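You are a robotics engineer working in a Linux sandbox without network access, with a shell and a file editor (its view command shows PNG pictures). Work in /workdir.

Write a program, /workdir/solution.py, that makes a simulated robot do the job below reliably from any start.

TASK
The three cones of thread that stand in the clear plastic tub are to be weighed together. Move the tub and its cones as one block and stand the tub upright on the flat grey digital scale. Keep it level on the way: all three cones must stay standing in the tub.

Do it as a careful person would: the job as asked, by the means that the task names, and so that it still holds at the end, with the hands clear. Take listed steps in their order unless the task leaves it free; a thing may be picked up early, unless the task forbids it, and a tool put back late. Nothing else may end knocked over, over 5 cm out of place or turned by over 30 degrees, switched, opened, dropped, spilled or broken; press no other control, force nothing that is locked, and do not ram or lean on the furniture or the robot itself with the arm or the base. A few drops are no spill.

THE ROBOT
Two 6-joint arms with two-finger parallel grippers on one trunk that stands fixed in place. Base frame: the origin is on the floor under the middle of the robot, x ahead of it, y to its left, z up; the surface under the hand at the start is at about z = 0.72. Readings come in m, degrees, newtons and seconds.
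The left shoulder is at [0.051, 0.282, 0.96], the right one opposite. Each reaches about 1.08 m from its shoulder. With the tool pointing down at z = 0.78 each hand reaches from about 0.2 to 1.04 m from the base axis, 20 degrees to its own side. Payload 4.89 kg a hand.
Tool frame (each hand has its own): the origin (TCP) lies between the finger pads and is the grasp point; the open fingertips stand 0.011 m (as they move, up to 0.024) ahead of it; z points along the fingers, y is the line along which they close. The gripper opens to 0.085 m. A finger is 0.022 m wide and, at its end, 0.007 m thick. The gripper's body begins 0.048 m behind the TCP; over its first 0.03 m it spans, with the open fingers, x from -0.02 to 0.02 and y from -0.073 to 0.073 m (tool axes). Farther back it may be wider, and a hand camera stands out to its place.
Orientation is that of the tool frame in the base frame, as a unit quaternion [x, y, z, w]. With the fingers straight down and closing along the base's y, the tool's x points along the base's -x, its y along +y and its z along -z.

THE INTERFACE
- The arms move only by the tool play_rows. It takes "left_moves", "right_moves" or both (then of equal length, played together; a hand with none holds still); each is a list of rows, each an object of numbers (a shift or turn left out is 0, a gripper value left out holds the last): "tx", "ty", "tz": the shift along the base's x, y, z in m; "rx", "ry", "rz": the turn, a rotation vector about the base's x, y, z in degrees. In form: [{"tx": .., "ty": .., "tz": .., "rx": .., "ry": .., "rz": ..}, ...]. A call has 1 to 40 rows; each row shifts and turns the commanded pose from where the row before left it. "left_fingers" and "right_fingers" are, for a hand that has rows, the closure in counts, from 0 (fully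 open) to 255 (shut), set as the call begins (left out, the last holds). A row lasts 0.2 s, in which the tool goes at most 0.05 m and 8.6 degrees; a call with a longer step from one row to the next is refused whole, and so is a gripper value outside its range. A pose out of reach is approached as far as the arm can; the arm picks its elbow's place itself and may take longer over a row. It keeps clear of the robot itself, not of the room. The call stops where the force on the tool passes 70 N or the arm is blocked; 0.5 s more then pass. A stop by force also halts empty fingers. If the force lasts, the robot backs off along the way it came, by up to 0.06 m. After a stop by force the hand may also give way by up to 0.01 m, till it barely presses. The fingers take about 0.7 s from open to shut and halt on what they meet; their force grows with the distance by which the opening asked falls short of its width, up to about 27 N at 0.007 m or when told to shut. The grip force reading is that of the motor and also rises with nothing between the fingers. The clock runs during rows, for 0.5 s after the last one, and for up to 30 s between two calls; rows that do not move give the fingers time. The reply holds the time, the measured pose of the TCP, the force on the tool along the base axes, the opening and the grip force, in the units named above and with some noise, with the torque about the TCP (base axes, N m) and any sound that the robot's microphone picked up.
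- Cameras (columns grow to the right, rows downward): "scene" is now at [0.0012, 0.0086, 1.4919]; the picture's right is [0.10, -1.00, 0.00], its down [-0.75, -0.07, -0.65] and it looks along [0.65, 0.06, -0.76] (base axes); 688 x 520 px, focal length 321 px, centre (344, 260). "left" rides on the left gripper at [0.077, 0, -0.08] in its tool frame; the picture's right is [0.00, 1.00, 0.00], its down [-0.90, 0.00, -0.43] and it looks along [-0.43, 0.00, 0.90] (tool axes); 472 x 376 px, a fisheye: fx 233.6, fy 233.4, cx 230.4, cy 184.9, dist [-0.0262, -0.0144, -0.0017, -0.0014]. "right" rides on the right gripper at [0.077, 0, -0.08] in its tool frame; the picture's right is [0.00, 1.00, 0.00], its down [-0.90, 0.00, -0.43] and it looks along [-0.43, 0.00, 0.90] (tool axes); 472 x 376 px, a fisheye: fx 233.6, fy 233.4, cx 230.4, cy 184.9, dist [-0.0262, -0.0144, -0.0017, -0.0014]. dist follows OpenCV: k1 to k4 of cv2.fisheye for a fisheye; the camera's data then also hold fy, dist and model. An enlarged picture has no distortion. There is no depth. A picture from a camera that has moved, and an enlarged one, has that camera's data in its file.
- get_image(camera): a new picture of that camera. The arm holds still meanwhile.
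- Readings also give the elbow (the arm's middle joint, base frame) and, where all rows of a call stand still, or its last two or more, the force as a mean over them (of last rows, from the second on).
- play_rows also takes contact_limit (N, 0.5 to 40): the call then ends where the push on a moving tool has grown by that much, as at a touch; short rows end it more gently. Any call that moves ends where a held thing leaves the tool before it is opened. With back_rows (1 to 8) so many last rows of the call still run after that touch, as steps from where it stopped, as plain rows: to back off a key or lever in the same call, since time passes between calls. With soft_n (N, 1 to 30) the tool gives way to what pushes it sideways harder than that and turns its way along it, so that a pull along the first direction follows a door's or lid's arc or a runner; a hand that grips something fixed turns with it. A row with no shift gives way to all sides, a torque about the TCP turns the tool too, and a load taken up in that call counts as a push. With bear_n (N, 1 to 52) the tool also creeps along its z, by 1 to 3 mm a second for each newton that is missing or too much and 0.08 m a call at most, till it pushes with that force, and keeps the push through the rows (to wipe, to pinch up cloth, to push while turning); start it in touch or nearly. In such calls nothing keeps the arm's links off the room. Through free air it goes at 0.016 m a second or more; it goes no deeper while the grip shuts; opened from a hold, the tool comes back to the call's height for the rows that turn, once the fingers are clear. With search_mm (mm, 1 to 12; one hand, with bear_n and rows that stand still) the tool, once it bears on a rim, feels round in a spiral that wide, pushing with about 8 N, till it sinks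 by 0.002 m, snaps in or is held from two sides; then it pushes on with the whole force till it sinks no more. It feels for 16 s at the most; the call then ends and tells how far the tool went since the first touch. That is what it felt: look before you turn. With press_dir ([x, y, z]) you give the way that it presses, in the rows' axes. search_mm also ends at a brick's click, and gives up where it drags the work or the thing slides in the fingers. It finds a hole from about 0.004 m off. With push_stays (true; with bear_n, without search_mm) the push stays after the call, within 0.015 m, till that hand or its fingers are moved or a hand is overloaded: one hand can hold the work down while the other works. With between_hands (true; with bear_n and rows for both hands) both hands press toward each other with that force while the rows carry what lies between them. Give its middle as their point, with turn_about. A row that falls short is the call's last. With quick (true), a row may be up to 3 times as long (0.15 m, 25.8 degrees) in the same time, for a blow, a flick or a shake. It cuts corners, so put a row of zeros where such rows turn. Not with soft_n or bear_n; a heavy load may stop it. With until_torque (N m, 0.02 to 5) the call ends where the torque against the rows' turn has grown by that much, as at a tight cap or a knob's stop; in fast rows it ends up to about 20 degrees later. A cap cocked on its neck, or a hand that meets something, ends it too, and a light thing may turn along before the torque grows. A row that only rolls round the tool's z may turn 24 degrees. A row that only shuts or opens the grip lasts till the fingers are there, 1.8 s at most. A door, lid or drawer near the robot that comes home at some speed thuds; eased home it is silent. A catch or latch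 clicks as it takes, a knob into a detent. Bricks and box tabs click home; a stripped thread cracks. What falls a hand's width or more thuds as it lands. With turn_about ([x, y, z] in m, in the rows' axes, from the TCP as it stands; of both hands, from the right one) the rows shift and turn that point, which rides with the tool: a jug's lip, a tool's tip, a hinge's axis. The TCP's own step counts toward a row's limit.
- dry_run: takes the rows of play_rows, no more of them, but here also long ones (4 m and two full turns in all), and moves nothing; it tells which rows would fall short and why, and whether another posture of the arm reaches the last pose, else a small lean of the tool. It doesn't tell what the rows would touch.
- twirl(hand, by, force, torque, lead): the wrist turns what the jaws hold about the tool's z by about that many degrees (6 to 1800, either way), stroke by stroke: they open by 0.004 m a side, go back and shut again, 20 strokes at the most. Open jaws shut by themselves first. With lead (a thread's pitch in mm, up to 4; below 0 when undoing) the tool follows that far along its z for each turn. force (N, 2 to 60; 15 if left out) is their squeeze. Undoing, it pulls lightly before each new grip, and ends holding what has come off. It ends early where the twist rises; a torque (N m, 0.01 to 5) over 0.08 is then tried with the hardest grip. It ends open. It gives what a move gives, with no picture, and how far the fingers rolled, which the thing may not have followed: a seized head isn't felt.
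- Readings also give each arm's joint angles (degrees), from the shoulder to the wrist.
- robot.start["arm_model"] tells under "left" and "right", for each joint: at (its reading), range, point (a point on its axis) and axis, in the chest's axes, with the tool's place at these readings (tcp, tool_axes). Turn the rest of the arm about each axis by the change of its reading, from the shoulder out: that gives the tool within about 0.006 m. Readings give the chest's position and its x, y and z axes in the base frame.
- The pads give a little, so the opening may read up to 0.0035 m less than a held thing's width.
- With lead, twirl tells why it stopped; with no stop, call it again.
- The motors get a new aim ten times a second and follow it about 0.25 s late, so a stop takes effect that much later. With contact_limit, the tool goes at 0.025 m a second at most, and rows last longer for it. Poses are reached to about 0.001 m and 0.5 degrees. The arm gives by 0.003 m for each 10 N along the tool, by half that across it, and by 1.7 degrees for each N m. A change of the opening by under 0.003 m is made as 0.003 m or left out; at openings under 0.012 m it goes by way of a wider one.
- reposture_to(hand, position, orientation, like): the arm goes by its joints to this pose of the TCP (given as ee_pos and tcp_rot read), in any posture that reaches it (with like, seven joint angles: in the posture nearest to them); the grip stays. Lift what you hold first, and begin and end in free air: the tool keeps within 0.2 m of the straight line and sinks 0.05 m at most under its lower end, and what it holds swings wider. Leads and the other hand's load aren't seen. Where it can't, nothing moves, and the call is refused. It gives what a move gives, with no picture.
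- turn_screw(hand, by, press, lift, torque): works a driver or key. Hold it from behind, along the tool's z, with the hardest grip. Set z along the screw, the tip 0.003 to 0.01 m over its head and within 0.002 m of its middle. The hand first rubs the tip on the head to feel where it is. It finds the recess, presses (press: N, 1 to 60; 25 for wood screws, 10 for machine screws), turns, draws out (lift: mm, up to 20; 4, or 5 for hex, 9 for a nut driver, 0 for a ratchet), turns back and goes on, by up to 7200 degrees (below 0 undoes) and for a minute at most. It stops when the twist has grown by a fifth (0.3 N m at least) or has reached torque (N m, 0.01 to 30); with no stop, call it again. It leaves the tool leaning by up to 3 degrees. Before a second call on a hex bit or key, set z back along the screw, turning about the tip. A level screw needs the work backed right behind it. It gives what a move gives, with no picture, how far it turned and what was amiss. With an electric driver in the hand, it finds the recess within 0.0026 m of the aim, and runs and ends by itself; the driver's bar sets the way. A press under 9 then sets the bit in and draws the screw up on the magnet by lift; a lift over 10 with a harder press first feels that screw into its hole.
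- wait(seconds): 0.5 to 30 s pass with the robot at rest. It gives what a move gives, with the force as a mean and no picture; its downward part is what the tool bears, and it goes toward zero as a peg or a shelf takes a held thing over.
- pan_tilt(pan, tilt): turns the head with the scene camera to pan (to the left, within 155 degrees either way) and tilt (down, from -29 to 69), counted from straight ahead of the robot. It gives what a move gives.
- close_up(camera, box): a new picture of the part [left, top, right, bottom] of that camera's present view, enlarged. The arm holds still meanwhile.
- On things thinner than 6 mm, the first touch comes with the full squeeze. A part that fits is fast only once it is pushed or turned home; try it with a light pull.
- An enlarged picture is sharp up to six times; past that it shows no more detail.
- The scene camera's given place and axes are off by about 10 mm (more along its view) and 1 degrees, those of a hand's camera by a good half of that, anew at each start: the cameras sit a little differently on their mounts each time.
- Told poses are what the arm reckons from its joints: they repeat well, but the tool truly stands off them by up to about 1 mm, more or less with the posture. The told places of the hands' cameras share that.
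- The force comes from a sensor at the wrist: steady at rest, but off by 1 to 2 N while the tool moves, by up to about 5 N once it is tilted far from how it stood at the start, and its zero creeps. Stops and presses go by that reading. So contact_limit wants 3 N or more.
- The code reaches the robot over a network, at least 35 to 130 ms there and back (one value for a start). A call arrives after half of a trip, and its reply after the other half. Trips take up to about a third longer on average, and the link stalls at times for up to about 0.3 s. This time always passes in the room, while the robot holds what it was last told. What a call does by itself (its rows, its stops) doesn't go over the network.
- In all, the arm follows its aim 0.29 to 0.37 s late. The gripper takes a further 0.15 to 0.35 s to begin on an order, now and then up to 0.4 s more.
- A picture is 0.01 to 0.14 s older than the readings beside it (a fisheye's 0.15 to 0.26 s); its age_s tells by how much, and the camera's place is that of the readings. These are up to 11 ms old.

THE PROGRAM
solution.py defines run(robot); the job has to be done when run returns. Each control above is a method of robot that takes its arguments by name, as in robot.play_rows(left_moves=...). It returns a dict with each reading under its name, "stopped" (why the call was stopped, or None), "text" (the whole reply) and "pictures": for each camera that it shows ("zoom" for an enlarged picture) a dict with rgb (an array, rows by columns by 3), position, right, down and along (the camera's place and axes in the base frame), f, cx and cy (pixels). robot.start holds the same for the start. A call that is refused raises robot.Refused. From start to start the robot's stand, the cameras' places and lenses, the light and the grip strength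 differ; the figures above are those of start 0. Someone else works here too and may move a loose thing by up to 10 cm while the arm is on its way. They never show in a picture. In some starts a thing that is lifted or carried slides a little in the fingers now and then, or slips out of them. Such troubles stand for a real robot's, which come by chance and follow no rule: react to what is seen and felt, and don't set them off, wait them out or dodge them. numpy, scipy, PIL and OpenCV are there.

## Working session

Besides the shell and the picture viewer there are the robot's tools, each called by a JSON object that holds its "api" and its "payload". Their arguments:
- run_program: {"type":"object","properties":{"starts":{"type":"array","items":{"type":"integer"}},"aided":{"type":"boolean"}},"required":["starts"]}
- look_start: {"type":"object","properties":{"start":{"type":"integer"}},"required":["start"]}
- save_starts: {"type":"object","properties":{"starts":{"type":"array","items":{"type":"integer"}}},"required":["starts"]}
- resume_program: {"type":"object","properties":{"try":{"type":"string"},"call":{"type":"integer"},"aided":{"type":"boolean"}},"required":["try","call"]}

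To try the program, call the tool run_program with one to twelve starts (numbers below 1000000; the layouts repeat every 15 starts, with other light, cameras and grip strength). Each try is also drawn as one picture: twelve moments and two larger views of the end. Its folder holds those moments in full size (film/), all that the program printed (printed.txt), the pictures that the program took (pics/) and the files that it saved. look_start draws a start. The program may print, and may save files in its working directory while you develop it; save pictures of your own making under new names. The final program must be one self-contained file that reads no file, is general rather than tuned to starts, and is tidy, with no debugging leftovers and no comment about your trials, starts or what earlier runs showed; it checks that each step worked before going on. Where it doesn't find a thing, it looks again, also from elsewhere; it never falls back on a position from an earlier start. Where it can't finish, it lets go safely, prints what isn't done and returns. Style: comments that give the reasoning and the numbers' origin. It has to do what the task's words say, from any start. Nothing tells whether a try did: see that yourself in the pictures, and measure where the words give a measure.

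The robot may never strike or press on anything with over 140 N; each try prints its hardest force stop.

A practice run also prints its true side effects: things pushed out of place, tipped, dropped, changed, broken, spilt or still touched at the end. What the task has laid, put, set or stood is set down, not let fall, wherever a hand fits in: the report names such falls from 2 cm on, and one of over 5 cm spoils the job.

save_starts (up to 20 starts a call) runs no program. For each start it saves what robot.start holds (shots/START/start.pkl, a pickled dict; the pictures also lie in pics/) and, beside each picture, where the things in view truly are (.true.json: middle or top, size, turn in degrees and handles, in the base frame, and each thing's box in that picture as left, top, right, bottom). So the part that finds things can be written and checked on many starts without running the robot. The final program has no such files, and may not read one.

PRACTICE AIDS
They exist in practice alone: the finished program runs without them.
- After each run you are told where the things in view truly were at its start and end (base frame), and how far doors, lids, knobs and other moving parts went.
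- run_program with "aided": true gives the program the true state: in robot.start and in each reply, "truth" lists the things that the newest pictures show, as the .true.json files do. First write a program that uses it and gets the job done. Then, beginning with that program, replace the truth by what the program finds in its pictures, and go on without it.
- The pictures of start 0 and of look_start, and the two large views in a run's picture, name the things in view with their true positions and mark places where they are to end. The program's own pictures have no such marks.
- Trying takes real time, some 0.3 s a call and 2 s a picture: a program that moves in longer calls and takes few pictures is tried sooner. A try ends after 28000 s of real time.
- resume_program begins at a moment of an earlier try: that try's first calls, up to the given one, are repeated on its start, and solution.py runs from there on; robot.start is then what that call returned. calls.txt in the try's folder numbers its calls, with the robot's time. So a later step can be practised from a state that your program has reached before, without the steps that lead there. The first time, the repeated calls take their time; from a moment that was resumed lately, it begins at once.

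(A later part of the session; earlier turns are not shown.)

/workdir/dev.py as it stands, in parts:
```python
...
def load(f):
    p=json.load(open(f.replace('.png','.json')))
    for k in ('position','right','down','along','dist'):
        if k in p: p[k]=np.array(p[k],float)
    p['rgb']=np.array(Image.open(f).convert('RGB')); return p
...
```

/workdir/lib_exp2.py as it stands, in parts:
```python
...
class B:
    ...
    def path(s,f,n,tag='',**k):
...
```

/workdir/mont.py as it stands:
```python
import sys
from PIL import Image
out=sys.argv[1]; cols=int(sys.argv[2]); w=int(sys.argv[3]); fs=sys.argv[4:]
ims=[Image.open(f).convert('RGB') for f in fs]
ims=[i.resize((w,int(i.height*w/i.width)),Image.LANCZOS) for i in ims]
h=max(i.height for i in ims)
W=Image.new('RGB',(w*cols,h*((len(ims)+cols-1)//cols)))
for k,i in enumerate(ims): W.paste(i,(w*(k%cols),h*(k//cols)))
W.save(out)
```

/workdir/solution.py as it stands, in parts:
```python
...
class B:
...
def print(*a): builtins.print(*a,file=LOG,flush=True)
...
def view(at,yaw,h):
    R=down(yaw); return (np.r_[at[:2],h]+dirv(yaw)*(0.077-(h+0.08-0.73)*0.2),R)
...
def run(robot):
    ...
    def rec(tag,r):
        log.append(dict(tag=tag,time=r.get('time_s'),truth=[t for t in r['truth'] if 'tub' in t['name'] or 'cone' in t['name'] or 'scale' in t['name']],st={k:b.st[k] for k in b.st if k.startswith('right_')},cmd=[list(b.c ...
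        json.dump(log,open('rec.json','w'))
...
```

```bash
cd /workdir && for s in 1 7; do grep -v '!!' runs/009_start$s/log.txt | cut -c1-210 | sed -n 8,20p; grep '!!' runs/009_start$s/log.txt | head -3| cut -c1-400; echo; done; for s in 3 5 9 11; do echo == $s; grep -v '!!' runs/009_start$s/log.txt | sed 's/stopped in row \([0-9]*\).*tool got/STOP\1/' | cut -c1-150 | sed -n '11,$p'; done
```

```text
view r 19.6 None [0.861, -0.0365, 0.9796] [0.2, 0.1, -0.2] [-0.01, 0.02, 0.02] 0.0853 0.0
hover r 21.4 None [0.8094, 0.0338, 0.8697] [0.0, -0.3, -0.1] [0.07, 0.0, 0.03] 0.0524 0.0
descend r 26.2 None [0.8222, 0.0221, 0.7724] [-0.4, 0.2, -0.4] [-0.01, -0.06, 0.04] 0.0524 0.1
touch r 30.9 None [0.824, 0.0201, 0.7515] [0.1, 0.2, -0.4] [-0.02, 0.01, 0.03] 0.0521 0.1
shut r 33.1 None [0.824, 0.0201, 0.7516] [0.2, 0.1, 0.0] [0.0, 0.03, 0.02] 0.0 27.2
    shut [0.948, -0.113, 0.776] 45.0 0 [0.72, 0.832] [0.727, 0.19, 0.738] [0, 0, 0]
lift r 34.8 None [0.821, 0.0226, 0.7649] [-0.1, 0.0, -0.8] [0.01, -0.02, 0.0] 0.0 27.4
    lift [0.948, -0.113, 0.776] 45.0 0 [0.72, 0.832] [0.727, 0.19, 0.738] [0, 0, 0]
carry r 37.9 None [0.7818, 0.0255, 0.7648] [0.4, 0.1, -0.8] [0.01, 0.06, 0.03] 0.0 27.6
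    carry [0.948, -0.113, 0.776] 45.0 0 [0.72, 0.832] [0.727, 0.19, 0.738] [0, 0, 0]
carry r 40.9 None [0.7662, 0.023, 0.7645] [0.5, 0.2, -0.1] [0.0, 0.07, 0.02] 0.0 27.3
    carry [0.948, -0.113, 0.776] 45.0 0 [0.72, 0.832] [0.727, 0.19, 0.738] [0, 0, 0]
carry r 44.1 None [0.7732, 0.0259, 0.7647] [-0.1, 0.1, -0.5] [0.01, -0.03, 0.01] 0.0 27.3
   !! ['right hand out of reach, approached as far as the arm can: row 11 (row 11: joint 3 at its end (1 is at the shoulder); short by 0.003 m and 3.0 degrees)']
   !! ['right hand out of reach, approached as far as the arm can: row 8 (row 8: joint 3 at its end (1 is at the shoulder); short by 0.024 m and 0.0 degrees)']
   !! ['right hand out of reach, approached as far as the arm can: row 13 (row 13: joint 3 at its end (1 is at the shoulder); short by 0.003 m and 7.0 degrees)']

view r 19.3 None [0.8613, -0.0373, 0.9793] [0.4, 0.2, -0.2] [-0.02, 0.06, 0.0] 0.0853 0.1
hover r 21.1 None [0.81, 0.034, 0.8705] [0.0, 0.9, 0.0] [-0.11, 0.01, 0.0] 0.0524 0.0
descend r 25.9 None [0.8219, 0.0214, 0.7723] [-0.8, 0.5, 0.1] [-0.08, -0.1, 0.02] 0.0524 0.1
touch r 30.6 None [0.8242, 0.0198, 0.7517] [0.5, 0.1, 0.1] [-0.01, 0.09, 0.01] 0.0524 0.1
shut r 32.7 None [0.8241, 0.0199, 0.7519] [0.0, 0.1, 0.3] [-0.01, 0.02, 0.02] 0.0 15.6
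    shut [0.948, -0.113, 0.776] 45.0 0 [0.72, 0.832] [0.727, 0.19, 0.738] [0, 0, 0]
lift r 34.3 None [0.8221, 0.0221, 0.7645] [0.2, 0.0, -0.9] [-0.02, 0.02, 0.0] 0.0 15.7
    lift [0.948, -0.113, 0.776] 45.0 0 [0.72, 0.832] [0.727, 0.19, 0.738] [0, 0, 0]
carry r 37.4 None [0.7819, 0.0253, 0.7653] [0.2, 0.4, -0.1] [-0.05, 0.04, 0.0] 0.0 16.6
    carry [0.948, -0.113, 0.776] 45.0 0 [0.72, 0.832] [0.727, 0.19, 0.738] [0, 0, 0]
carry r 40.3 None [0.7666, 0.0228, 0.7647] [0.2, -0.5, 0.0] [0.07, 0.04, 0.03] 0.0 15.8
    carry [0.948, -0.113, 0.776] 45.0 0 [0.72, 0.832] [0.727, 0.19, 0.738] [0, 0, 0]
carry r 43.3 None [0.7741, 0.0252, 0.7654] [0.5, -0.2, 0.3] [0.01, 0.08, 0.02] 0.0 16.2
   !! ['right hand out of reach, approached as far as the arm can: row 11 (row 11: joint 3 at its end (1 is at the shoulder); short by 0.003 m and 3.0 degrees)']
   !! ['right hand out of reach, approached as far as the arm can: row 8 (row 8: joint 3 at its end (1 is at the shoulder); short by 0.024 m and 0.0 degrees)']
   !! ['right hand out of reach, approached as far as the arm can: row 13 (row 13: joint 3 at its end (1 is at the shoulder); short by 0.003 m and 7.0 degrees)']

== 3
touch r 30.4 STOP10 [0.8139, -0.1209, 0.7858] [-0.8, -0.8, 0.8] [0.11, -0.11, 0.03] 0.0524 0.1
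shut r 32.5 None [0.814, -0.1208, 0.786] [0.6, -0.8, 0.5] [0.02, -0.38, 0.05] 0.012 20.6
    shut [0.878, -0.185, 0.776] 45.0 0 [0.72, 0.832] [0.656, 0.119, 0.738] [0, 0, 0]
lift r 34.4 None [0.8133, -0.1209, 0.798] [-0.3, -0.4, -5.4] [0.39, 0.29, 0.03] 0.0116 20.7
    lift [0.877, -0.184, 0.789] 45.0 0 [0.732, 0.846] [0.656, 0.119, 0.738] [0, 0, 0]
carry r 37.6 None [0.7736, -0.1171, 0.7982] [0.7, 0.0, -4.7] [0.13, 0.55, -0.01] 0.0128 20.3
    carry [0.858, -0.14, 0.783] 75.0 3 [0.721, 0.844] [0.656, 0.119, 0.738] [3, 3, 3]
carry r 40.8 None [0.7578, -0.1206, 0.799] [1.1, 0.5, -4.7] [-0.17, 0.61, 0.02] 0.0128 19.8
    carry [0.843, -0.097, 0.783] 105.0 3 [0.721, 0.845] [0.656, 0.119, 0.738] [3, 3, 3]
carry r 44.1 None [0.7649, -0.1169, 0.7986] [0.7, 0.2, -3.8] [-0.37, 0.46, 0.01] 0.0128 20.6
    carry [0.827, -0.054, 0.783] 135.0 3 [0.722, 0.844] [0.656, 0.119, 0.738] [3, 3, 3]
rise r 45.9 None [0.7644, -0.1169, 0.817] [0.8, 0.4, -4.5] [-0.4, 0.42, -0.02] 0.0128 20.3
    rise [0.827, -0.054, 0.802] 135.0 3 [0.741, 0.863] [0.656, 0.119, 0.738] [3, 3, 3]
enter r 48.4 None [0.7118, -0.0644, 0.8179] [0.8, 0.6, -4.1] [-0.41, 0.44, -0.01] 0.0128 20.1
    enter [0.774, -0.002, 0.802] 135.0 3 [0.74, 0.864] [0.656, 0.119, 0.738] [3, 3, 3]
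enter r 51.0 None [0.6481, -0.0002, 0.8172] [1.4, 1.1, -3.7] [-0.47, 0.52, 0.01] 0.0128 19.8
    enter [0.71, 0.062, 0.801] 135.0 3 [0.739, 0.863] [0.656, 0.119, 0.738] [3, 3, 3]
enter r 53.5 None [0.5911, 0.0565, 0.8176] [0.8, 0.6, -4.0] [-0.42, 0.45, 0.01] 0.0128 20.4
    enter [0.653, 0.119, 0.802] 135.0 3 [0.74, 0.863] [0.656, 0.119, 0.738] [3, 3, 3]
down r 55.9 STOP8 [0.5916, 0.0566, 0.8049] [1.3, 0.9, -1.9] [-0.19, 0.17, 0.01] 0.0116 20.4
    down [0.655, 0.121, 0.794] 135.0 0 [0.738, 0.85] [0.656, 0.119, 0.738] [0, 0, 0]
loosen r 58.0 None [0.591, 0.0567, 0.8046] [1.1, 0.3, 1.5] [-0.05, 0.17, 0.01] 0.0216 0.1
seat r 59.1 STOP3 [0.5914, 0.0568, 0.8037] [1.2, 0.7, 2.0] [-0.11, 0.17, 0.02] 0.0216 0.1
    seat [0.655, 0.121, 0.794] 135.0 0 [0.738, 0.85] [0.656, 0.119, 0.738] [0, 0, 0]
open r 61.4 None [0.5914, 0.0568, 0.8037] [1.0, 0.6, 0.9] [-0.09, 0.14, 0.01] 0.0516 0.0
out r 66.2 None [0.5801, 0.0452, 0.9023] [0.3, 0.5, 0.8] [-0.07, 0.05, -0.03] 0.0516 0.0
    out [0.655, 0.121, 0.794] 135.0 0 [0.738, 0.85] [0.656, 0.119, 0.738] [0, 0, 0]
view r 68.2 None [0.6544, 0.1219, 1.0205] [0.5, 0.2, 0.4] [0.0, 0.06, -0.01] 0.0516 0.0
    end [0.655, 0.121, 0.794] 135.0 0 [0.738, 0.85] [0.656, 0.119, 0.738] [0, 0, 0]
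== 5
touch r 29.0 STOP9 [0.849, -0.0846, 0.7855] [0.4, -0.3, 0.7] [0.05, 0.07, 0.0] 0.052 0.1
shut r 31.1 None [0.8492, -0.0847, 0.7857] [1.4, -1.1, 0.7] [-0.21, -0.04, -0.07] 0.012 30.4
    shut [0.912, -0.149, 0.776] 45.0 0 [0.72, 0.832] [0.692, 0.154, 0.738] [0, 0, 0]
lift r 32.7 None [0.8479, -0.0845, 0.7979] [-0.1, -1.1, -5.9] [0.44, 0.31, -0.01] 0.0116 30.4
    lift [0.912, -0.148, 0.79] 45.0 1 [0.732, 0.848] [0.692, 0.154, 0.738] [1, 1, 1]
carry r 35.8 None [0.8095, -0.0819, 0.7984] [0.2, -0.5, -4.8] [0.21, 0.49, 0.01] 0.0116 30.6
    carry [0.897, -0.105, 0.789] 75.0 1 [0.732, 0.847] [0.692, 0.154, 0.738] [1, 1, 1]
carry r 38.8 None [0.793, -0.0857, 0.7985] [0.3, -0.2, -5.1] [-0.08, 0.51, 0.01] 0.0116 30.5
    carry [0.88, -0.062, 0.79] 105.0 1 [0.732, 0.848] [0.692, 0.154, 0.738] [1, 1, 1]
carry r 41.8 None [0.8008, -0.0841, 0.798] [-0.4, -0.3, -4.2] [-0.32, 0.31, 0.0] 0.0116 30.5
    carry [0.865, -0.02, 0.79] 135.0 1 [0.731, 0.848] [0.692, 0.154, 0.738] [1, 1, 1]
rise r 43.5 None [0.801, -0.0843, 0.8169] [-0.4, 0.0, -4.5] [-0.35, 0.3, -0.02] 0.0116 29.9
    rise [0.865, -0.02, 0.809] 135.0 1 [0.75, 0.867] [0.692, 0.154, 0.738] [1, 1, 1]
enter r 45.8 None [0.7474, -0.0309, 0.8171] [-0.1, -0.4, -4.5] [-0.29, 0.35, 0.01] 0.0116 30.7
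    enter [0.812, 0.033, 0.809] 135.0 1 [0.751, 0.867] [0.692, 0.154, 0.738] [1, 1, 1]
enter r 48.2 None [0.6837, 0.0328, 0.8171] [0.2, -0.1, -4.5] [-0.33, 0.39, 0.01] 0.0116 30.4
    enter [0.748, 0.097, 0.809] 135.0 1 [0.75, 0.867] [0.692, 0.154, 0.738] [1, 1, 1]
enter r 50.5 None [0.627, 0.0901, 0.8172] [-0.1, -0.3, -4.1] [-0.31, 0.36, 0.01] 0.0116 30.0
    enter [0.691, 0.154, 0.809] 135.0 1 [0.751, 0.867] [0.692, 0.154, 0.738] [1, 1, 1]
down r 52.8 STOP8 [0.6272, 0.0905, 0.8043] [-0.1, -0.1, -2.2] [0.02, 0.24, 0.01] 0.0116 29.9
    down [0.691, 0.154, 0.794] 135.0 0 [0.738, 0.85] [0.692, 0.154, 0.738] [0, 0, 0]
loosen r 54.5 None [0.6273, 0.0899, 0.804] [0.3, -0.5, 0.7] [0.06, 0.05, 0.02] 0.0216 0.0
seat r 55.6 STOP3 [0.6277, 0.0905, 0.8034] [-0.2, -0.8, 1.3] [0.08, 0.01, 0.02] 0.0216 0.1
    seat [0.692, 0.155, 0.794] 135.0 0 [0.738, 0.85] [0.692, 0.154, 0.738] [0, 0, 0]
open r 57.6 None [0.6277, 0.0905, 0.8035] [-0.2, -0.6, 0.7] [0.07, -0.03, 0.03] 0.0516 0.0
out r 62.4 None [0.6158, 0.0787, 0.9024] [-0.3, -0.4, 0.4] [0.05, -0.03, -0.01] 0.0516 0.1
    out [0.692, 0.155, 0.794] 135.0 0 [0.738, 0.85] [0.692, 0.154, 0.738] [0, 0, 0]
view r 64.2 None [0.6898, 0.1564, 1.0202] [0.7, 0.3, 0.1] [-0.05, 0.1, 0.0] 0.0516 0.1
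    end [0.692, 0.155, 0.794] 135.0 0 [0.738, 0.85] [0.692, 0.154, 0.738] [0, 0, 0]
== 9
touch r 29.1 STOP10 [0.8132, -0.1216, 0.7859] [0.5, -0.2, 1.0] [0.03, 0.08, -0.01] 0.0524 0.1
shut r 31.2 None [0.8133, -0.1217, 0.786] [1.7, -1.2, 1.2] [-0.15, 0.12, 0.0] 0.0119 40.8
    shut [0.878, -0.185, 0.776] 45.0 0 [0.72, 0.832] [0.656, 0.119, 0.738] [0, 0, 0]
lift r 33.1 None [0.8133, -0.1198, 0.7986] [0.8, -0.6, -5.6] [0.42, 0.4, 0.01] 0.0116 40.0
    lift [0.879, -0.183, 0.789] 45.0 1 [0.732, 0.847] [0.656, 0.119, 0.738] [1, 1, 1]
carry r 36.4 None [0.7738, -0.1167, 0.7981] [1.0, 0.0, -5.3] [0.15, 0.61, 0.03] 0.0116 41.0
    carry [0.862, -0.139, 0.79] 75.0 1 [0.732, 0.848] [0.656, 0.119, 0.738] [1, 1, 1]
carry r 39.5 None [0.7572, -0.12, 0.7987] [0.9, -0.5, -6.1] [-0.06, 0.57, 0.03] 0.0116 40.4
    carry [0.844, -0.095, 0.79] 105.0 1 [0.732, 0.849] [0.656, 0.119, 0.738] [1, 1, 1]
carry r 42.8 None [0.7651, -0.1165, 0.799] [-0.1, 0.1, -5.5] [-0.34, 0.35, 0.01] 0.0116 40.9
    carry [0.829, -0.051, 0.791] 135.0 1 [0.732, 0.849] [0.656, 0.119, 0.738] [1, 1, 1]
rise r 44.5 None [0.7654, -0.1169, 0.8177] [0.0, 0.8, -6.1] [-0.46, 0.31, -0.04] 0.0116 40.6
    rise [0.828, -0.052, 0.809] 136.0 1 [0.751, 0.867] [0.656, 0.119, 0.738] [1, 1, 1]
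enter r 46.7 None [0.7118, -0.0635, 0.8178] [0.7, 0.1, -5.7] [-0.37, 0.41, 0.01] 0.0116 40.5
    enter [0.774, 0.002, 0.809] 136.0 1 [0.751, 0.867] [0.656, 0.119, 0.738] [1, 1, 1]
enter r 49.2 None [0.6477, 0.0008, 0.8183] [0.6, 0.1, -6.3] [-0.33, 0.38, 0.01] 0.0116 40.4
    enter [0.71, 0.066, 0.809] 136.0 1 [0.752, 0.867] [0.656, 0.119, 0.738] [1, 1, 1]
enter r 51.6 None [0.5916, 0.0568, 0.8182] [1.2, 0.0, -6.0] [-0.34, 0.49, 0.02] 0.0116 40.5
    enter [0.654, 0.122, 0.809] 136.0 1 [0.752, 0.867] [0.656, 0.119, 0.738] [1, 1, 1]
down r 54.0 STOP8 [0.5918, 0.0573, 0.8043] [0.5, 0.4, -2.0] [-0.47, 0.22, 0.03] 0.0116 40.6
    down [0.654, 0.122, 0.794] 136.0 0 [0.738, 0.85] [0.656, 0.119, 0.738] [0, 0, 0]
loosen r 55.8 None [0.5918, 0.0572, 0.8043] [0.5, 0.0, -0.2] [-0.01, 0.07, 0.01] 0.0211 0.1
seat r 56.9 STOP3 [0.5918, 0.0573, 0.8039] [0.3, 0.0, 0.0] [0.0, 0.04, 0.02] 0.0211 0.1
    seat [0.655, 0.123, 0.794] 136.0 0 [0.738, 0.85] [0.656, 0.119, 0.738] [0, 0, 0]
open r 58.8 None [0.5918, 0.0572, 0.8039] [0.2, 0.0, -0.1] [-0.01, 0.02, 0.01] 0.0524 0.0
out r 63.5 None [0.5802, 0.0463, 0.9024] [0.2, 0.2, -0.8] [-0.01, 0.0, -0.02] 0.0524 0.1
    out [0.655, 0.123, 0.794] 136.0 0 [0.738, 0.85] [0.656, 0.119, 0.738] [0, 0, 0]
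view r 65.3 None [0.6544, 0.122, 1.02] [0.1, 0.2, -0.8] [-0.01, -0.02, -0.01] 0.0524 0.3
    end [0.655, 0.123, 0.794] 136.0 0 [0.738, 0.85] [0.656, 0.119, 0.738] [0, 0, 0]
== 11
touch r 28.6 STOP9 [0.8487, -0.0839, 0.786] [-0.4, 0.0, 1.0] [0.01, 0.0, 0.03] 0.0518 0.1
shut r 30.5 None [0.8489, -0.0841, 0.7862] [0.8, -1.2, 1.2] [-0.03, -0.12, -0.04] 0.0122 18.5
    shut [0.913, -0.149, 0.776] 45.0 0 [0.72, 0.832] [0.692, 0.154, 0.738] [0, 0, 0]
lift r 32.2 None [0.8486, -0.0846, 0.7993] [-0.6, -0.1, -4.7] [0.36, 0.26, 0.02] 0.0122 18.9
    lift [0.912, -0.149, 0.787] 45.0 1 [0.729, 0.844] [0.692, 0.154, 0.738] [1, 1, 1]
carry r 35.3 None [0.8096, -0.0823, 0.7987] [-0.1, 0.6, -3.0] [0.06, 0.22, -0.09] 0.0131 17.5
    carry [0.893, -0.106, 0.781] 75.0 4 [0.718, 0.845] [0.692, 0.154, 0.738] [4, 4, 4]
carry r 38.1 None [0.7932, -0.086, 0.7987] [0.6, 0.3, -3.3] [-0.05, 0.32, -0.08] 0.0131 17.7
    carry [0.878, -0.064, 0.781] 105.0 4 [0.718, 0.844] [0.692, 0.154, 0.738] [4, 4, 4]
carry r 41.1 None [0.8016, -0.0845, 0.7993] [0.2, 0.7, -3.7] [-0.19, 0.19, -0.11] 0.0131 18.1
    carry [0.864, -0.023, 0.781] 135.0 4 [0.718, 0.845] [0.692, 0.154, 0.738] [4, 4, 4]
rise r 42.7 None [0.8013, -0.0847, 0.8176] [-1.0, 0.4, -5.3] [-0.4, 0.19, -0.07] 0.0131 17.9
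    rise [0.863, -0.024, 0.798] 135.0 5 [0.733, 0.864] [0.692, 0.154, 0.738] [5, 5, 5]
enter r 45.0 None [0.7479, -0.0315, 0.8188] [0.2, -0.5, -2.5] [0.08, 0.15, -0.13] 0.0131 17.5
    enter [0.811, 0.028, 0.8] 135.0 4 [0.735, 0.865] [0.683, 0.162, 0.738] [4, 4, 4]
enter r 47.4 None [0.6843, 0.0331, 0.8178] [-0.1, -0.4, -2.4] [-0.03, 0.13, -0.11] 0.0128 17.8
    enter [0.747, 0.093, 0.8] 135.0 4 [0.735, 0.865] [0.683, 0.162, 0.738] [4, 4, 4]
enter r 49.6 None [0.6279, 0.0896, 0.8174] [-0.3, -0.1, -2.6] [-0.02, 0.06, -0.14] 0.0128 17.8
    enter [0.691, 0.15, 0.8] 135.0 4 [0.735, 0.865] [0.683, 0.162, 0.738] [4, 4, 4]
down r 51.9 STOP8 [0.6276, 0.09, 0.8055] [0.2, 0.9, -1.4] [0.06, 0.0, 0.0] 0.0115 18.5
    down [0.692, 0.154, 0.794] 135.0 0 [0.738, 0.85] [0.683, 0.162, 0.738] [0, 0, 0]
loosen r 53.7 None [0.6277, 0.0902, 0.8057] [-0.2, 0.3, 1.0] [-0.09, 0.0, 0.0] 0.0218 0.0
seat r 54.8 STOP3 [0.6278, 0.0905, 0.804] [-1.1, 0.8, 1.5] [-0.16, -0.11, -0.03] 0.0218 0.1
    seat [0.692, 0.154, 0.794] 135.0 0 [0.738, 0.85] [0.683, 0.162, 0.738] [0, 0, 0]
open r 56.8 None [0.6278, 0.0905, 0.804] [-0.8, 1.1, 0.4] [-0.18, -0.1, -0.04] 0.0515 0.1
out r 61.5 None [0.6157, 0.0787, 0.9024] [0.0, 0.7, 0.1] [-0.11, 0.01, -0.05] 0.0515 0.1
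    out [0.692, 0.154, 0.794] 135.0 0 [0.738, 0.85] [0.683, 0.162, 0.738] [0, 0, 0]
view r 63.4 None [0.6902, 0.156, 1.0195] [-0.5, 0.0, -0.1] [0.01, -0.08, 0.0] 0.0515 0.1
    end [0.692, 0.154, 0.794] 135.0 0 [0.738, 0.85] [0.683, 0.162, 0.738] [0, 0, 0]
```

```bash
cd /workdir && ls runs/009_start11/pics/*.png | xargs -n1 basename | tr '\n' ' '; python - <<'E'
import glob,subprocess
fs=[]
for s in (11,9):
    z=sorted(glob.glob(f'runs/009_start{s}/pics/0*_zoom.png')); l=sorted(glob.glob(f'runs/009_start{s}/pics/0*_left.png'))[1:]
    z=z[1:]
    for L in (z,l): fs+=[L[i] for i in (0,2,4,6,8,9)]
subprocess.run(['python','mont.py','/tmp/a.png','6','335']+fs)
E
```

```text
000_left.png 000_right.png 000_scene.png 002_scene.png 003_zoom.png 004_right.png 005_zoom.png 006_left.png 008_right.png 011_right.png 013_right.png 016_right.png 018_right.png 021_right.png 026_right.png 027_zoom.png 028_left.png 030_right.png 031_zoom.png 032_left.png 035_right.png 036_zoom.png 037_left.png 039_right.png 040_zoom.png 041_left.png 044_right.png 045_zoom.png 046_left.png 048_right.png 049_zoom.png 050_left.png 052_right.png 053_zoom.png 054_left.png 057_right.png 058_zoom.png 059_left.png 061_right.png 062_zoom.png 063_left.png 065_right.png 066_zoom.png 067_left.png 071_right.png 072_zoom.png 073_left.png 077_right.png 078_zoom.png 079_left.png 081_right.png 082_zoom.png 083_left.png 
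```

View /tmp/a.png

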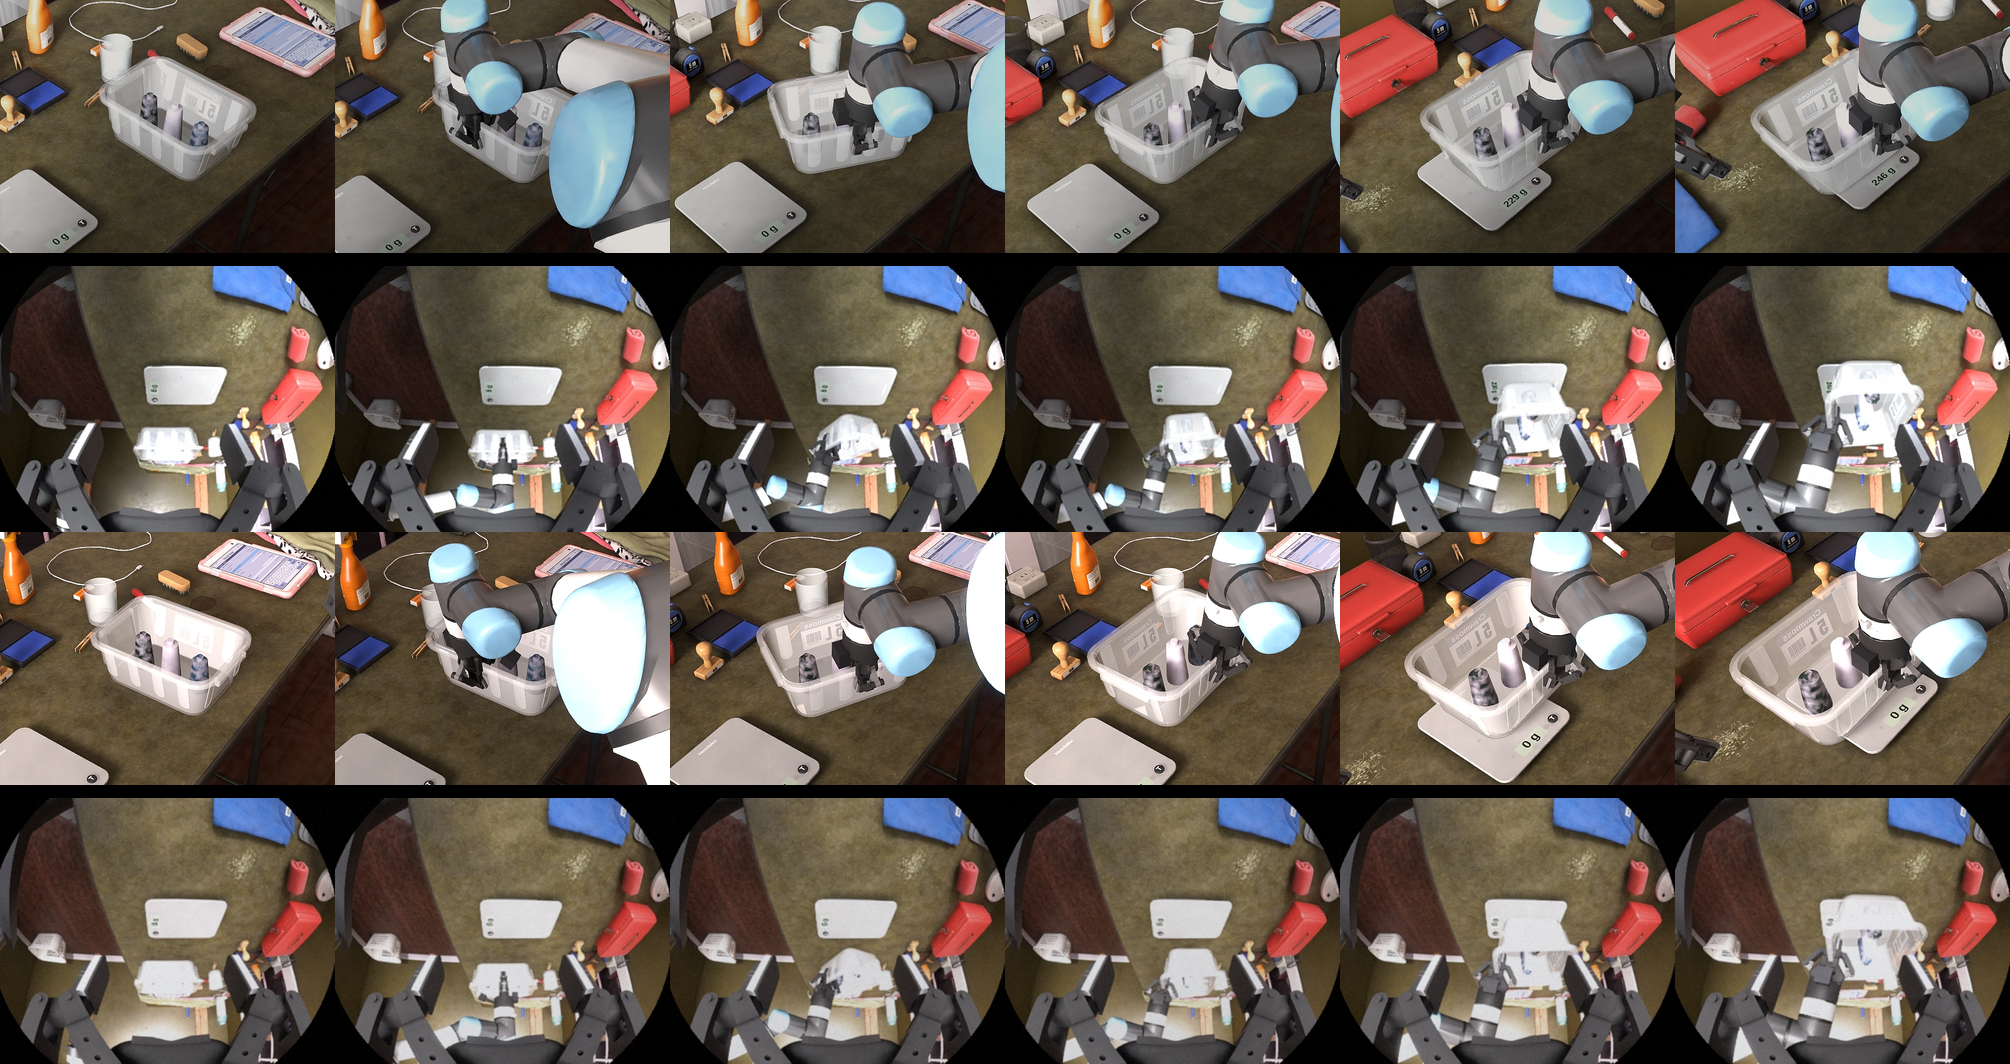

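```bash
mkdir -p /workdir/parts && cd /workdir && cat > parts/vis.py <<'E'
import cv2
import numpy as np
from scipy.ndimage import gaussian_filter, map_coordinates, maximum_filter
from scipy.optimize import least_squares
from scipy.spatial.transform import Rotation

TABLE_Z = 0.72
UP = np.array([0.0, 0.0, 1.0])


def heading(yaw):
    a = np.radians(yaw)
    return np.array([np.cos(a), np.sin(a), 0.0])


def turn(axis, degrees):
    return Rotation.from_rotvec(np.asarray(axis) * degrees, degrees=True)


class Shape:
    def __init__(self, top, foot, height):
        self.height = height
        corners, normals = [], []
        for quarter in range(4):
            out, along = heading(90 * quarter), heading(90 * quarter + 90)
            for share in np.linspace(-0.9, 0.9, 13 if quarter % 2 else 9):
                corners.append(out + share * along)
                normals.append(out)
            for angle in (15, 45, 75):
                corners.append(out + along)
                normals.append(heading(90 * quarter + angle))
        self.normals = np.array(normals)
        self.top, self.foot = (
            np.array(corners) * [length / 2 - radius, width / 2 - radius, 0] + radius * self.normals
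            for length, width, radius in (top, foot))
        self.top[:, 2] = height
        flare = np.sum((self.top - self.foot) * self.normals, axis=1)
        self.wall_normals = self.normals * height - np.outer(flare, UP)

    def silhouette(self, place, eye):
        """outline points and normals in own frame"""
        eye = to_local(place, eye)
        facing = np.sum((eye - self.top) * self.wall_normals, axis=1) > 0
        return np.where(facing[:, None], self.foot, self.top), facing


def to_base(place, points):
    return turn(UP, place[3]).apply(points) + place[:3]


def to_local(place, points):
    return turn(UP, -place[3]).apply(np.asarray(points) - place[:3])


class View:
    def __init__(self, picture, mount=np.zeros(6)):
        self.picture = picture
        self.pale = np.log(picture["rgb"].min(axis=2) + 12.0)
        self.remount(mount)

    def remount(self, mount):
        axes = np.array([self.picture[k] for k in ("right", "down", "along")], float)
        self.eye = np.array(self.picture["position"]) + mount[:3] @ axes
        self.axes = Rotation.from_rotvec(mount[3:]).as_matrix() @ axes

    def project(self, points):
        p = self.picture
        x, y, z = np.moveaxis((points - self.eye) @ self.axes.T, -1, 0)
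        if p.get("model") == "fisheye":
            r = np.hypot(x, y) + 1e-9
            angle = np.arctan2(r, z)
            gain = angle * np.polyval(np.r_[p["dist"][::-1], 1], angle ** 2) / r
            gain = np.where(angle < 1.0, gain, np.nan)
        else:
            gain = 1 / np.where(z > 0.01, z, np.nan)
        return np.stack([p["cx"] + p["f"] * gain * x, p["cy"] + p.get("fy", p["f"]) * gain * y], -1)

    def sample(self, pixels):
        pixels = np.nan_to_num(pixels, nan=-9.0) - 0.5
        return map_coordinates(self.pale, [pixels[..., 1], pixels[..., 0]], order=1, cval=np.nan)


def search(view, shape, centre, span, z, count=3):
    cell, band = 0.005, 0.01
    inner, pad = int(span / cell), int(np.abs(shape.top[:, :2]).max() * 1.3 / cell) + 3
    ticks = np.arange(-inner - pad, inner + pad + 1) * cell
    xs, ys = np.meshgrid(centre[0] + ticks, centre[1] + ticks, indexing="ij")
    top_plan, foot_plan = (
        gaussian_filter(view.sample(view.project(np.dstack([xs, ys, np.full_like(xs, h)]))), 0.7).astype(np.float32)
        for h in (z + shape.height, z))

    def shifted(plan, offset):
        i, j = np.rint(offset[:2] / cell).astype(int) + pad
        return plan[i:i + 2 * inner + 1:2, j:j + 2 * inner + 1:2]

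    xs, ys = shifted(xs, np.zeros(2)), shifted(ys, np.zeros(2))
    yaws = np.arange(0, 180, 6)
    scores = np.zeros((len(yaws),) + xs.shape)
    for score, yaw in zip(scores, yaws):
        spin = turn(UP, yaw).apply
        for top, foot, normal, wall in zip(*map(spin, (shape.top, shape.foot, shape.normals, shape.wall_normals))):
            ex, ey, ez = view.eye - top
            facing = (ex - xs) * wall[0] + (ey - ys) * wall[1] + (ez - z) * wall[2] > 0
            steps = [shifted(plan, point - band * normal) - shifted(plan, point + band * normal)
                     for plan, point in ((foot_plan, foot), (top_plan, top))]
            score += np.nan_to_num(np.clip(np.where(facing, *steps) / 0.3, -1, 1))
    scores /= len(shape.normals)
    best = scores.max(axis=0)
    peaks = sorted(zip(*np.nonzero(best == maximum_filter(best, 9))), key=lambda ij: -best[ij])
    return [(best[ij], np.array([xs[ij], ys[ij], z, yaws[scores[:, ij[0], ij[1]].argmax()]])) for ij in peaks[:count]]


def find_edges(view, shape, place, reach):
    points, facing = shape.silhouette(place, view.eye)
    along = np.cross(UP, shape.normals)
    offsets = np.linspace(-reach, reach, 41)
    lines = points[:, None, None] + offsets[:, None] * shape.normals[:, None, None] \
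        + np.array([-0.003, 0, 0.003])[:, None, None] * along[:, None, None]
    raise NotImplementedError
E
python - <<'E'
import sys,time,json; sys.path.insert(0,'/workdir/parts'); sys.path.insert(0,'/workdir')
from vis import *; import dev
TUB=Shape((0.291,0.211,0.045),(0.235,0.15,0.03),0.112); SC=Shape((0.22,0.17,0.02),(0.22,0.17,0.02),0.018)
for s in range(15):
    p=dev.load(f'/workdir/shots/{s}/pics/000_scene.png'); T={t['name']:t for t in json.load(open(f'/workdir/shots/{s}/pics/000_scene.true.json'))['things']}
    v=View(p); t0=time.time(); out=[]
    for sh,n in ((TUB,'closet tub'),(SC,'parcel scale')):
        c=search(v,sh,(0.75,0),0.5,0.72)
        out.append(' '.join('%.2f(%3d,%3d)'%(sc,1000*np.linalg.norm(pl[:2]-T[n]['centre'][:2]),pl[3]) for sc,pl in c))
    print(s,*out,'%.1fs'%(time.time()-t0),sep=' | ')
E
```

```text
0 | 0.84( 36, 42) 0.63(149,174) 0.58( 90, 48) | 1.00( 27, 48) 0.67(488, 42) 0.63(437,138) | 0.3s
1 | 0.89( 20, 42) 0.62( 77, 42) 0.57(440, 42) | 1.00(  9, 42) 0.66(492, 24) 0.62(546, 42) | 0.3s
2 | 0.80( 12, 42) 0.65( 80, 48) 0.60(693,138) | 0.87(  9, 48) 0.66(471,144) 0.62(396, 48) | 0.3s
3 | 0.83( 20, 48) 0.55(135, 48) 0.54(423,144) | 1.00( 17, 42) 1.00(  9, 48) 0.65(439,144) | 0.3s
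4 | 0.68( 39, 48) 0.62(389, 42) 0.54(317, 90) | 0.96( 16, 42) 0.61(542,138) 0.59(470,132) | 0.3s
5 | 0.85(  2, 42) 0.62( 80, 48) 0.61(387, 48) | 0.94( 11, 48) 0.62(480, 42) 0.58(417,138) | 0.3s
6 | 0.74( 24, 48) 0.60(135,174) 0.56(456, 42) | 0.99( 36, 42) 0.73(517, 42) 0.63(491,108) | 0.3s
7 | 0.81(  7, 42) 0.62( 74, 42) 0.58(440, 42) | 0.99( 17, 42) 0.68(497, 42) 0.62(479,150) | 0.3s
8 | 0.79( 31, 48) 0.63(699,138) 0.56(455, 42) | 1.00( 12, 42) 0.67(391, 42) 0.66(469, 36) | 0.3s
9 | 0.90(  9, 48) 0.64(694, 48) 0.62(109, 54) | 0.99(  8, 42) 0.72(502, 24) 0.69(407, 42) | 0.3s
10 | 0.86( 52, 48) 0.63(165, 42) 0.59(704,138) | 1.00( 29, 48) 1.00( 38, 42) 0.66(561, 36) | 0.3s
11 | 0.87( 28, 42) 0.65( 78, 42) 0.57(127, 48) | 0.99( 11, 48) 0.70(392, 42) 0.64(491,150) | 0.3s
12 | 0.89(  8, 48) 0.57( 73, 42) 0.57(127,174) | 1.00( 14, 42) 1.00( 21, 42) 1.00( 28, 42) | 0.3s
13 | 0.88( 11, 48) 0.63( 61, 42) 0.54(450, 42) | 1.00( 22, 42) 0.61(476,150) 0.61(502, 42) | 0.3s
14 | 0.88( 21, 48) 0.61( 80, 36) 0.57(153, 12) | 1.00( 21, 42) 0.66(545, 42) 0.62(423,138) | 0.3s
```

```bash
cd /workdir && python - <<'E'
s=open('parts/vis.py').read()
s=s[:s.index('def find_edges')]
s=s.replace('self.pale = np.log(picture["rgb"].min(axis=2) + 12.0)','self.pale = picture["rgb"].min(axis=2) + 12.0')
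s=s.replace('gaussian_filter(view.sample(view.project(np.dstack([xs, ys, np.full_like(xs, h)]))), 0.7)','gaussian_filter(np.log(view.sample(view.project(np.dstack([xs, ys, np.full_like(xs, h)])))), 0.7)')
s=s.replace('np.clip(np.where(facing, *steps) / 0.3, -1, 1)','np.tanh(np.where(facing, *steps) / 0.3)')
s+='''def find_edges(view, shape, place, reach):
    points, _ = shape.silhouette(place, view.eye)
    pixels, ahead, outside = (view.project(to_base(place, points + 0.001 * step))
                              for step in (0, np.cross(UP, shape.normals), shape.normals))
    along = (ahead - pixels) / np.linalg.norm(ahead - pixels, axis=1, keepdims=True)
    across = along[:, ::-1] * [1, -1]
    per_m = np.sum(across * (outside - pixels), axis=1) / 0.001
    across *= np.sign(per_m)[:, None]
    offsets = np.arange(-30, 30.1, 0.25)
    profiles = np.mean([view.sample(pixels[:, None] + offsets[:, None] * across[:, None] + k * along[:, None])
                        for k in (-2, -1, 0, 1, 2)], axis=0)
    drop = np.nan_to_num(-gaussian_filter1d(profiles, 3, order=1) * 4 / np.sqrt(profiles))
    window = np.maximum(reach * np.abs(per_m), 2.5)[:, None]
    peak = (drop == maximum_filter1d(drop, 3)) & (np.abs(offsets) <= window)
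    merit = np.where(peak, drop * np.exp(-0.5 * (offsets / window) ** 2), 0)
    found = merit.max(axis=1) > 0.3
    edges = pixels + offsets[merit.argmax(axis=1), None] * across
    return points[found], edges[found], across[found], np.abs(per_m[found])


def fit(views, shape, place, mount=None, reaches=(0.02, 0.01, 0.005, 0.003)):
    spread = np.r_[[0.006] * 3, [np.radians(0.6)] * 3]
    z = place[2]

    def misses(x):
        if mount is not None:
            for view in views:
                view.remount(x[3:] * spread)
        at = np.array([x[0], x[1], z, x[2]])
        return np.concatenate([np.sum((view.project(to_base(at, points)) - edges) * across, axis=1) / per_m
                               for view, (points, edges, across, per_m) in zip(views, seen)])

    x = np.r_[place[[0, 1, 3]], [] if mount is None else mount / spread]
    for reach in reaches:
        seen = [find_edges(view, shape, np.array([x[0], x[1], z, x[2]]), reach) for view in views]
        if sum(len(s[0]) for s in seen) < 10:
            return place, 0.0, mount
        x = least_squares(lambda x: np.r_[np.nan_to_num(misses(x)) / (reach / 4), 0.5 * x[3:]], x, loss="cauchy", x_scale="jac").x
    share = np.sum(np.abs(misses(x)) < 0.0025) / len(views) / len(shape.normals)
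    global LAST
    LAST = seen, misses(x)
    return np.array([x[0], x[1], z, x[2]]), share, x[3:] * spread if mount is not None else None
'''
s=s.replace('import gaussian_filter, map_coordinates, maximum_filter','import gaussian_filter, gaussian_filter1d, map_coordinates, maximum_filter, maximum_filter1d')
open('parts/vis.py','w').write(s)
E
cat > t1.py <<'E'
import sys,time,json,glob; sys.path.insert(0,'/workdir/parts')
import vis; from vis import *; import dev
np.set_printoptions(precision=1,suppress=True,linewidth=200)
TUB=Shape((0.291,0.211,0.045),(0.235,0.15,0.03),0.112); SC=Shape((0.22,0.17,0.02),(0.22,0.17,0.02),0.018)
def draw(v,sh,pl,seen,k=2):
    im=cv2.resize(v.picture['rgb'],None,fx=k,fy=k,interpolation=cv2.INTER_CUBIC)
    for q in v.project(to_base(pl,sh.silhouette(pl,v.eye)[0])):
        if np.isfinite(q).all(): cv2.circle(im,tuple(np.rint(q*k-.5).astype(int).tolist()),2,(0,255,0),-1)
    for q in seen[1]: cv2.circle(im,tuple(np.rint(q*k-.5).astype(int).tolist()),1,(255,0,0),-1)
    return im
def recs(d):
    R=json.load(open(d+'/rec.json')); F=[f for f in sorted(glob.glob(d+'/pics/*.png')) if '/000_' not in f]
    assert len(R)==len(F)
    for r,f in zip(R,F): r['f']=f; r['cam']=f.split('_')[-1][:-4]; r['T']={t['name']:t for t in r['truth']}
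    return R
def err(pl,t,y0): return np.r_[1000*(pl[:2]-t['centre'][:2]),(pl[3]-t['yaw']-y0+90)%180-90]
if __name__=='__main__':
  ims=[]
  for s in (1,3,5,7,9,11):
    R=recs(f'runs/009_start{s}'); S=R[0]['T']['parcel scale']; T=R[0]['T']['closet tub']
    sv=View(dev.load(R[0]['f'])); sc,pl=search(sv,SC,(0.75,0),0.5,0.72)[0]
    V=[View(dev.load(r['f'])) for r in R if r['tag']=='scaleview']
    t0=time.time()
    sc2,pl=search(V[1],SC,pl,0.13,0.72)[0]
    pl2,sh,m=fit(V,SC,pl,np.zeros(6),(0.03,0.02,0.01,0.005,0.003))
    print(s,'scale %.2f %.2f'%(sc,sc2),err(pl2,S,90),'share %.2f'%sh,'mount',m[:3]*1000,np.degrees(m[3:]),'rms %.2f'%(1000*np.median(np.abs(vis.LAST[1]))),'%.1fs'%(time.time()-t0))
    if s in (7,9): ims.append(draw(V[0],SC,pl2,vis.LAST[0][0]))
    for r in R:
        if r['cam']=='right' and r['tag'] in('tubview','hover','out','end'):
            v=View(dev.load(r['f']),m); T=r['T'].get('closet tub')
            if not T: continue
            z=T['foot_top_z'][0]
            sc,pl=search(v,TUB,np.array(T['centre'])+[0.03,0.02,0],0.13,z)[0]
            pl2,sh,_=fit([v],TUB,pl)
            print('    ',r['tag'],'%.2f'%sc,err(pl,T,0),err(pl2,T,0),'share %.2f'%sh,'rms %.2f'%(1000*np.median(np.abs(vis.LAST[1]))))
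            if s in (9,11) and r['tag']!='tubview' or s==7 and r['tag']=='tubview' and len(ims)<2: ims.append(draw(v,TUB,pl2,vis.LAST[0][0]))
  while len(ims)%3: ims.append(ims[0]*0)
  cv2.imwrite('/tmp/a.png',cv2.resize(np.vstack([np.hstack(ims[i:i+3]) for i in range(0,len(ims),3)])[...,::-1],None,fx=.7,fy=.7,interpolation=cv2.INTER_AREA))
E
python t1.py
```

```text
1 scale 0.99 0.99 [-1.2  1.3  3.5] share 1.00 mount [-3.3 -1.6  0.9] [ 0.4 -0.6  3. ] rms 0.30 0.2s
     tubview 0.94 [0. 0. 9.] [4.7 5.1 3.9] share 0.68 rms 0.32
     tubview 0.67 [-10.   0.   3.] [1.9 7.  3.5] share 0.88 rms 0.56
     hover 0.47 [ 80.  60. -45.] [ 78.5  59.9 -46.4] share 0.18 rms 2.18
     out 0.00 [-100. -110.  -45.] [-100. -110.  -45.] share 0.00 rms 2.18
     end 0.19 [-100.  140.    3.] [-100.  140.    3.] share 0.00 rms 2.18
3 scale 0.99 0.97 [ 0.2  0.1 -0.1] share 1.00 mount [ 4.9  0.5 -5.3] [-0.1  0.1  0.1] rms 0.29 0.2s
     tubview 0.97 [ 0.  0. -3.] [ 0.2 -1.6 -0.2] share 0.96 rms 0.23
     tubview 0.93 [0. 0. 3.] [-0.5 -0.6  0.2] share 0.96 rms 0.33
     hover 0.62 [-10.   0.  -3.] [-1.4  1.2  0.1] share 0.75 rms 0.30
     out 0.54 [-60.  50.   3.] [-61.7  56.3   4.9] share 0.30 rms 2.09
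     end 0.74 [-10.  -0.  -3.] [0.1 0.6 0.4] share 0.96 rms 0.29
5 scale 0.92 0.98 [-0.1  0.9  0.2] share 1.00 mount [ 3.8  0.7 -2.2] [-0.3  0.3  0.2] rms 0.02 0.2s
     tubview 0.91 [ 0.  0. -3.] [ 1.  -1.9  0. ] share 0.95 rms 0.30
     tubview 0.90 [0. 0. 3.] [-0.1 -0.2  0.3] share 0.93 rms 0.27
     hover 0.57 [0. 0. 3.] [-0.4  1.6  0.3] share 0.64 rms 0.29
     out 0.55 [-80.  40.  15.] [-72.2  43.8  18.7] share 0.27 rms 1.78
     end 0.72 [-10.   0.  -3.] [-1.5 -0.9  0.7] share 0.95 rms 0.69
7 scale 0.97 0.99 [-0.5  1.2  2.4] share 1.00 mount [-4.8 -2.2  1.5] [ 0.4 -0.   2.7] rms 0.28 0.2s
     tubview 0.93 [0. 0. 9.] [2.2 4.6 2.5] share 0.68 rms 0.49
     tubview 0.66 [0. 0. 3.] [1.4 4.6 2.4] share 0.88 rms 0.48
     hover 0.48 [ 80.  60. -45.] [ 80.  60. -45.] share 0.00 rms 0.48
     out 0.00 [-100. -110.  -45.] [-100. -110.  -45.] share 0.00 rms 0.48
     end 0.21 [-100.  130.    3.] [-97.4 134.3  -2. ] share 0.20 rms 0.62
9 scale 0.98 0.99 [ 0.1  1.1 -0.2] share 1.00 mount [-4.2  0.3  2.4] [ 0.3 -0.1 -0.3] rms 0.31 0.2s
     tubview 0.94 [ 0.  0. -3.] [ 0.5 -0.9 -0.2] share 1.00 rms 0.37
     tubview 0.93 [0. 0. 3.] [-0.9  1.1 -0. ] share 0.91 rms 0.26
     hover 0.62 [ 0. 10. -3.] [-4.7  0.5  0.7] share 0.61 rms 0.93
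     out 0.48 [-60.  -0.  62.] [-46.8   2.2  73.6] share 0.21 rms 1.16
     end 0.72 [-10.  -0.   2.] [-10.  -0.   2.] share 0.00 rms 1.16
11 scale 0.98 0.99 [-0.8  1.1  0. ] share 1.00 mount [ 1.3 -0.4  3.1] [ 0.3  0.4 -0. ] rms 0.34 0.2s
     tubview 0.97 [ 0.  0. -3.] [ 0.4 -3.   0.1] share 1.00 rms 0.43
     tubview 0.95 [0. 0. 3.] [-0.3  0.1  0.3] share 0.95 rms 0.29
     hover 0.64 [ 0. 10. -3.] [-1.   1.8 -0.1] share 0.68 rms 0.50
     out 0.51 [-60.  50.  -3.] [-50.   47.4   1.2] share 0.50 rms 0.67
     end 0.73 [0. 0. 3.] [-1.3 -0.4  0.4] share 0.93 rms 0.53
```

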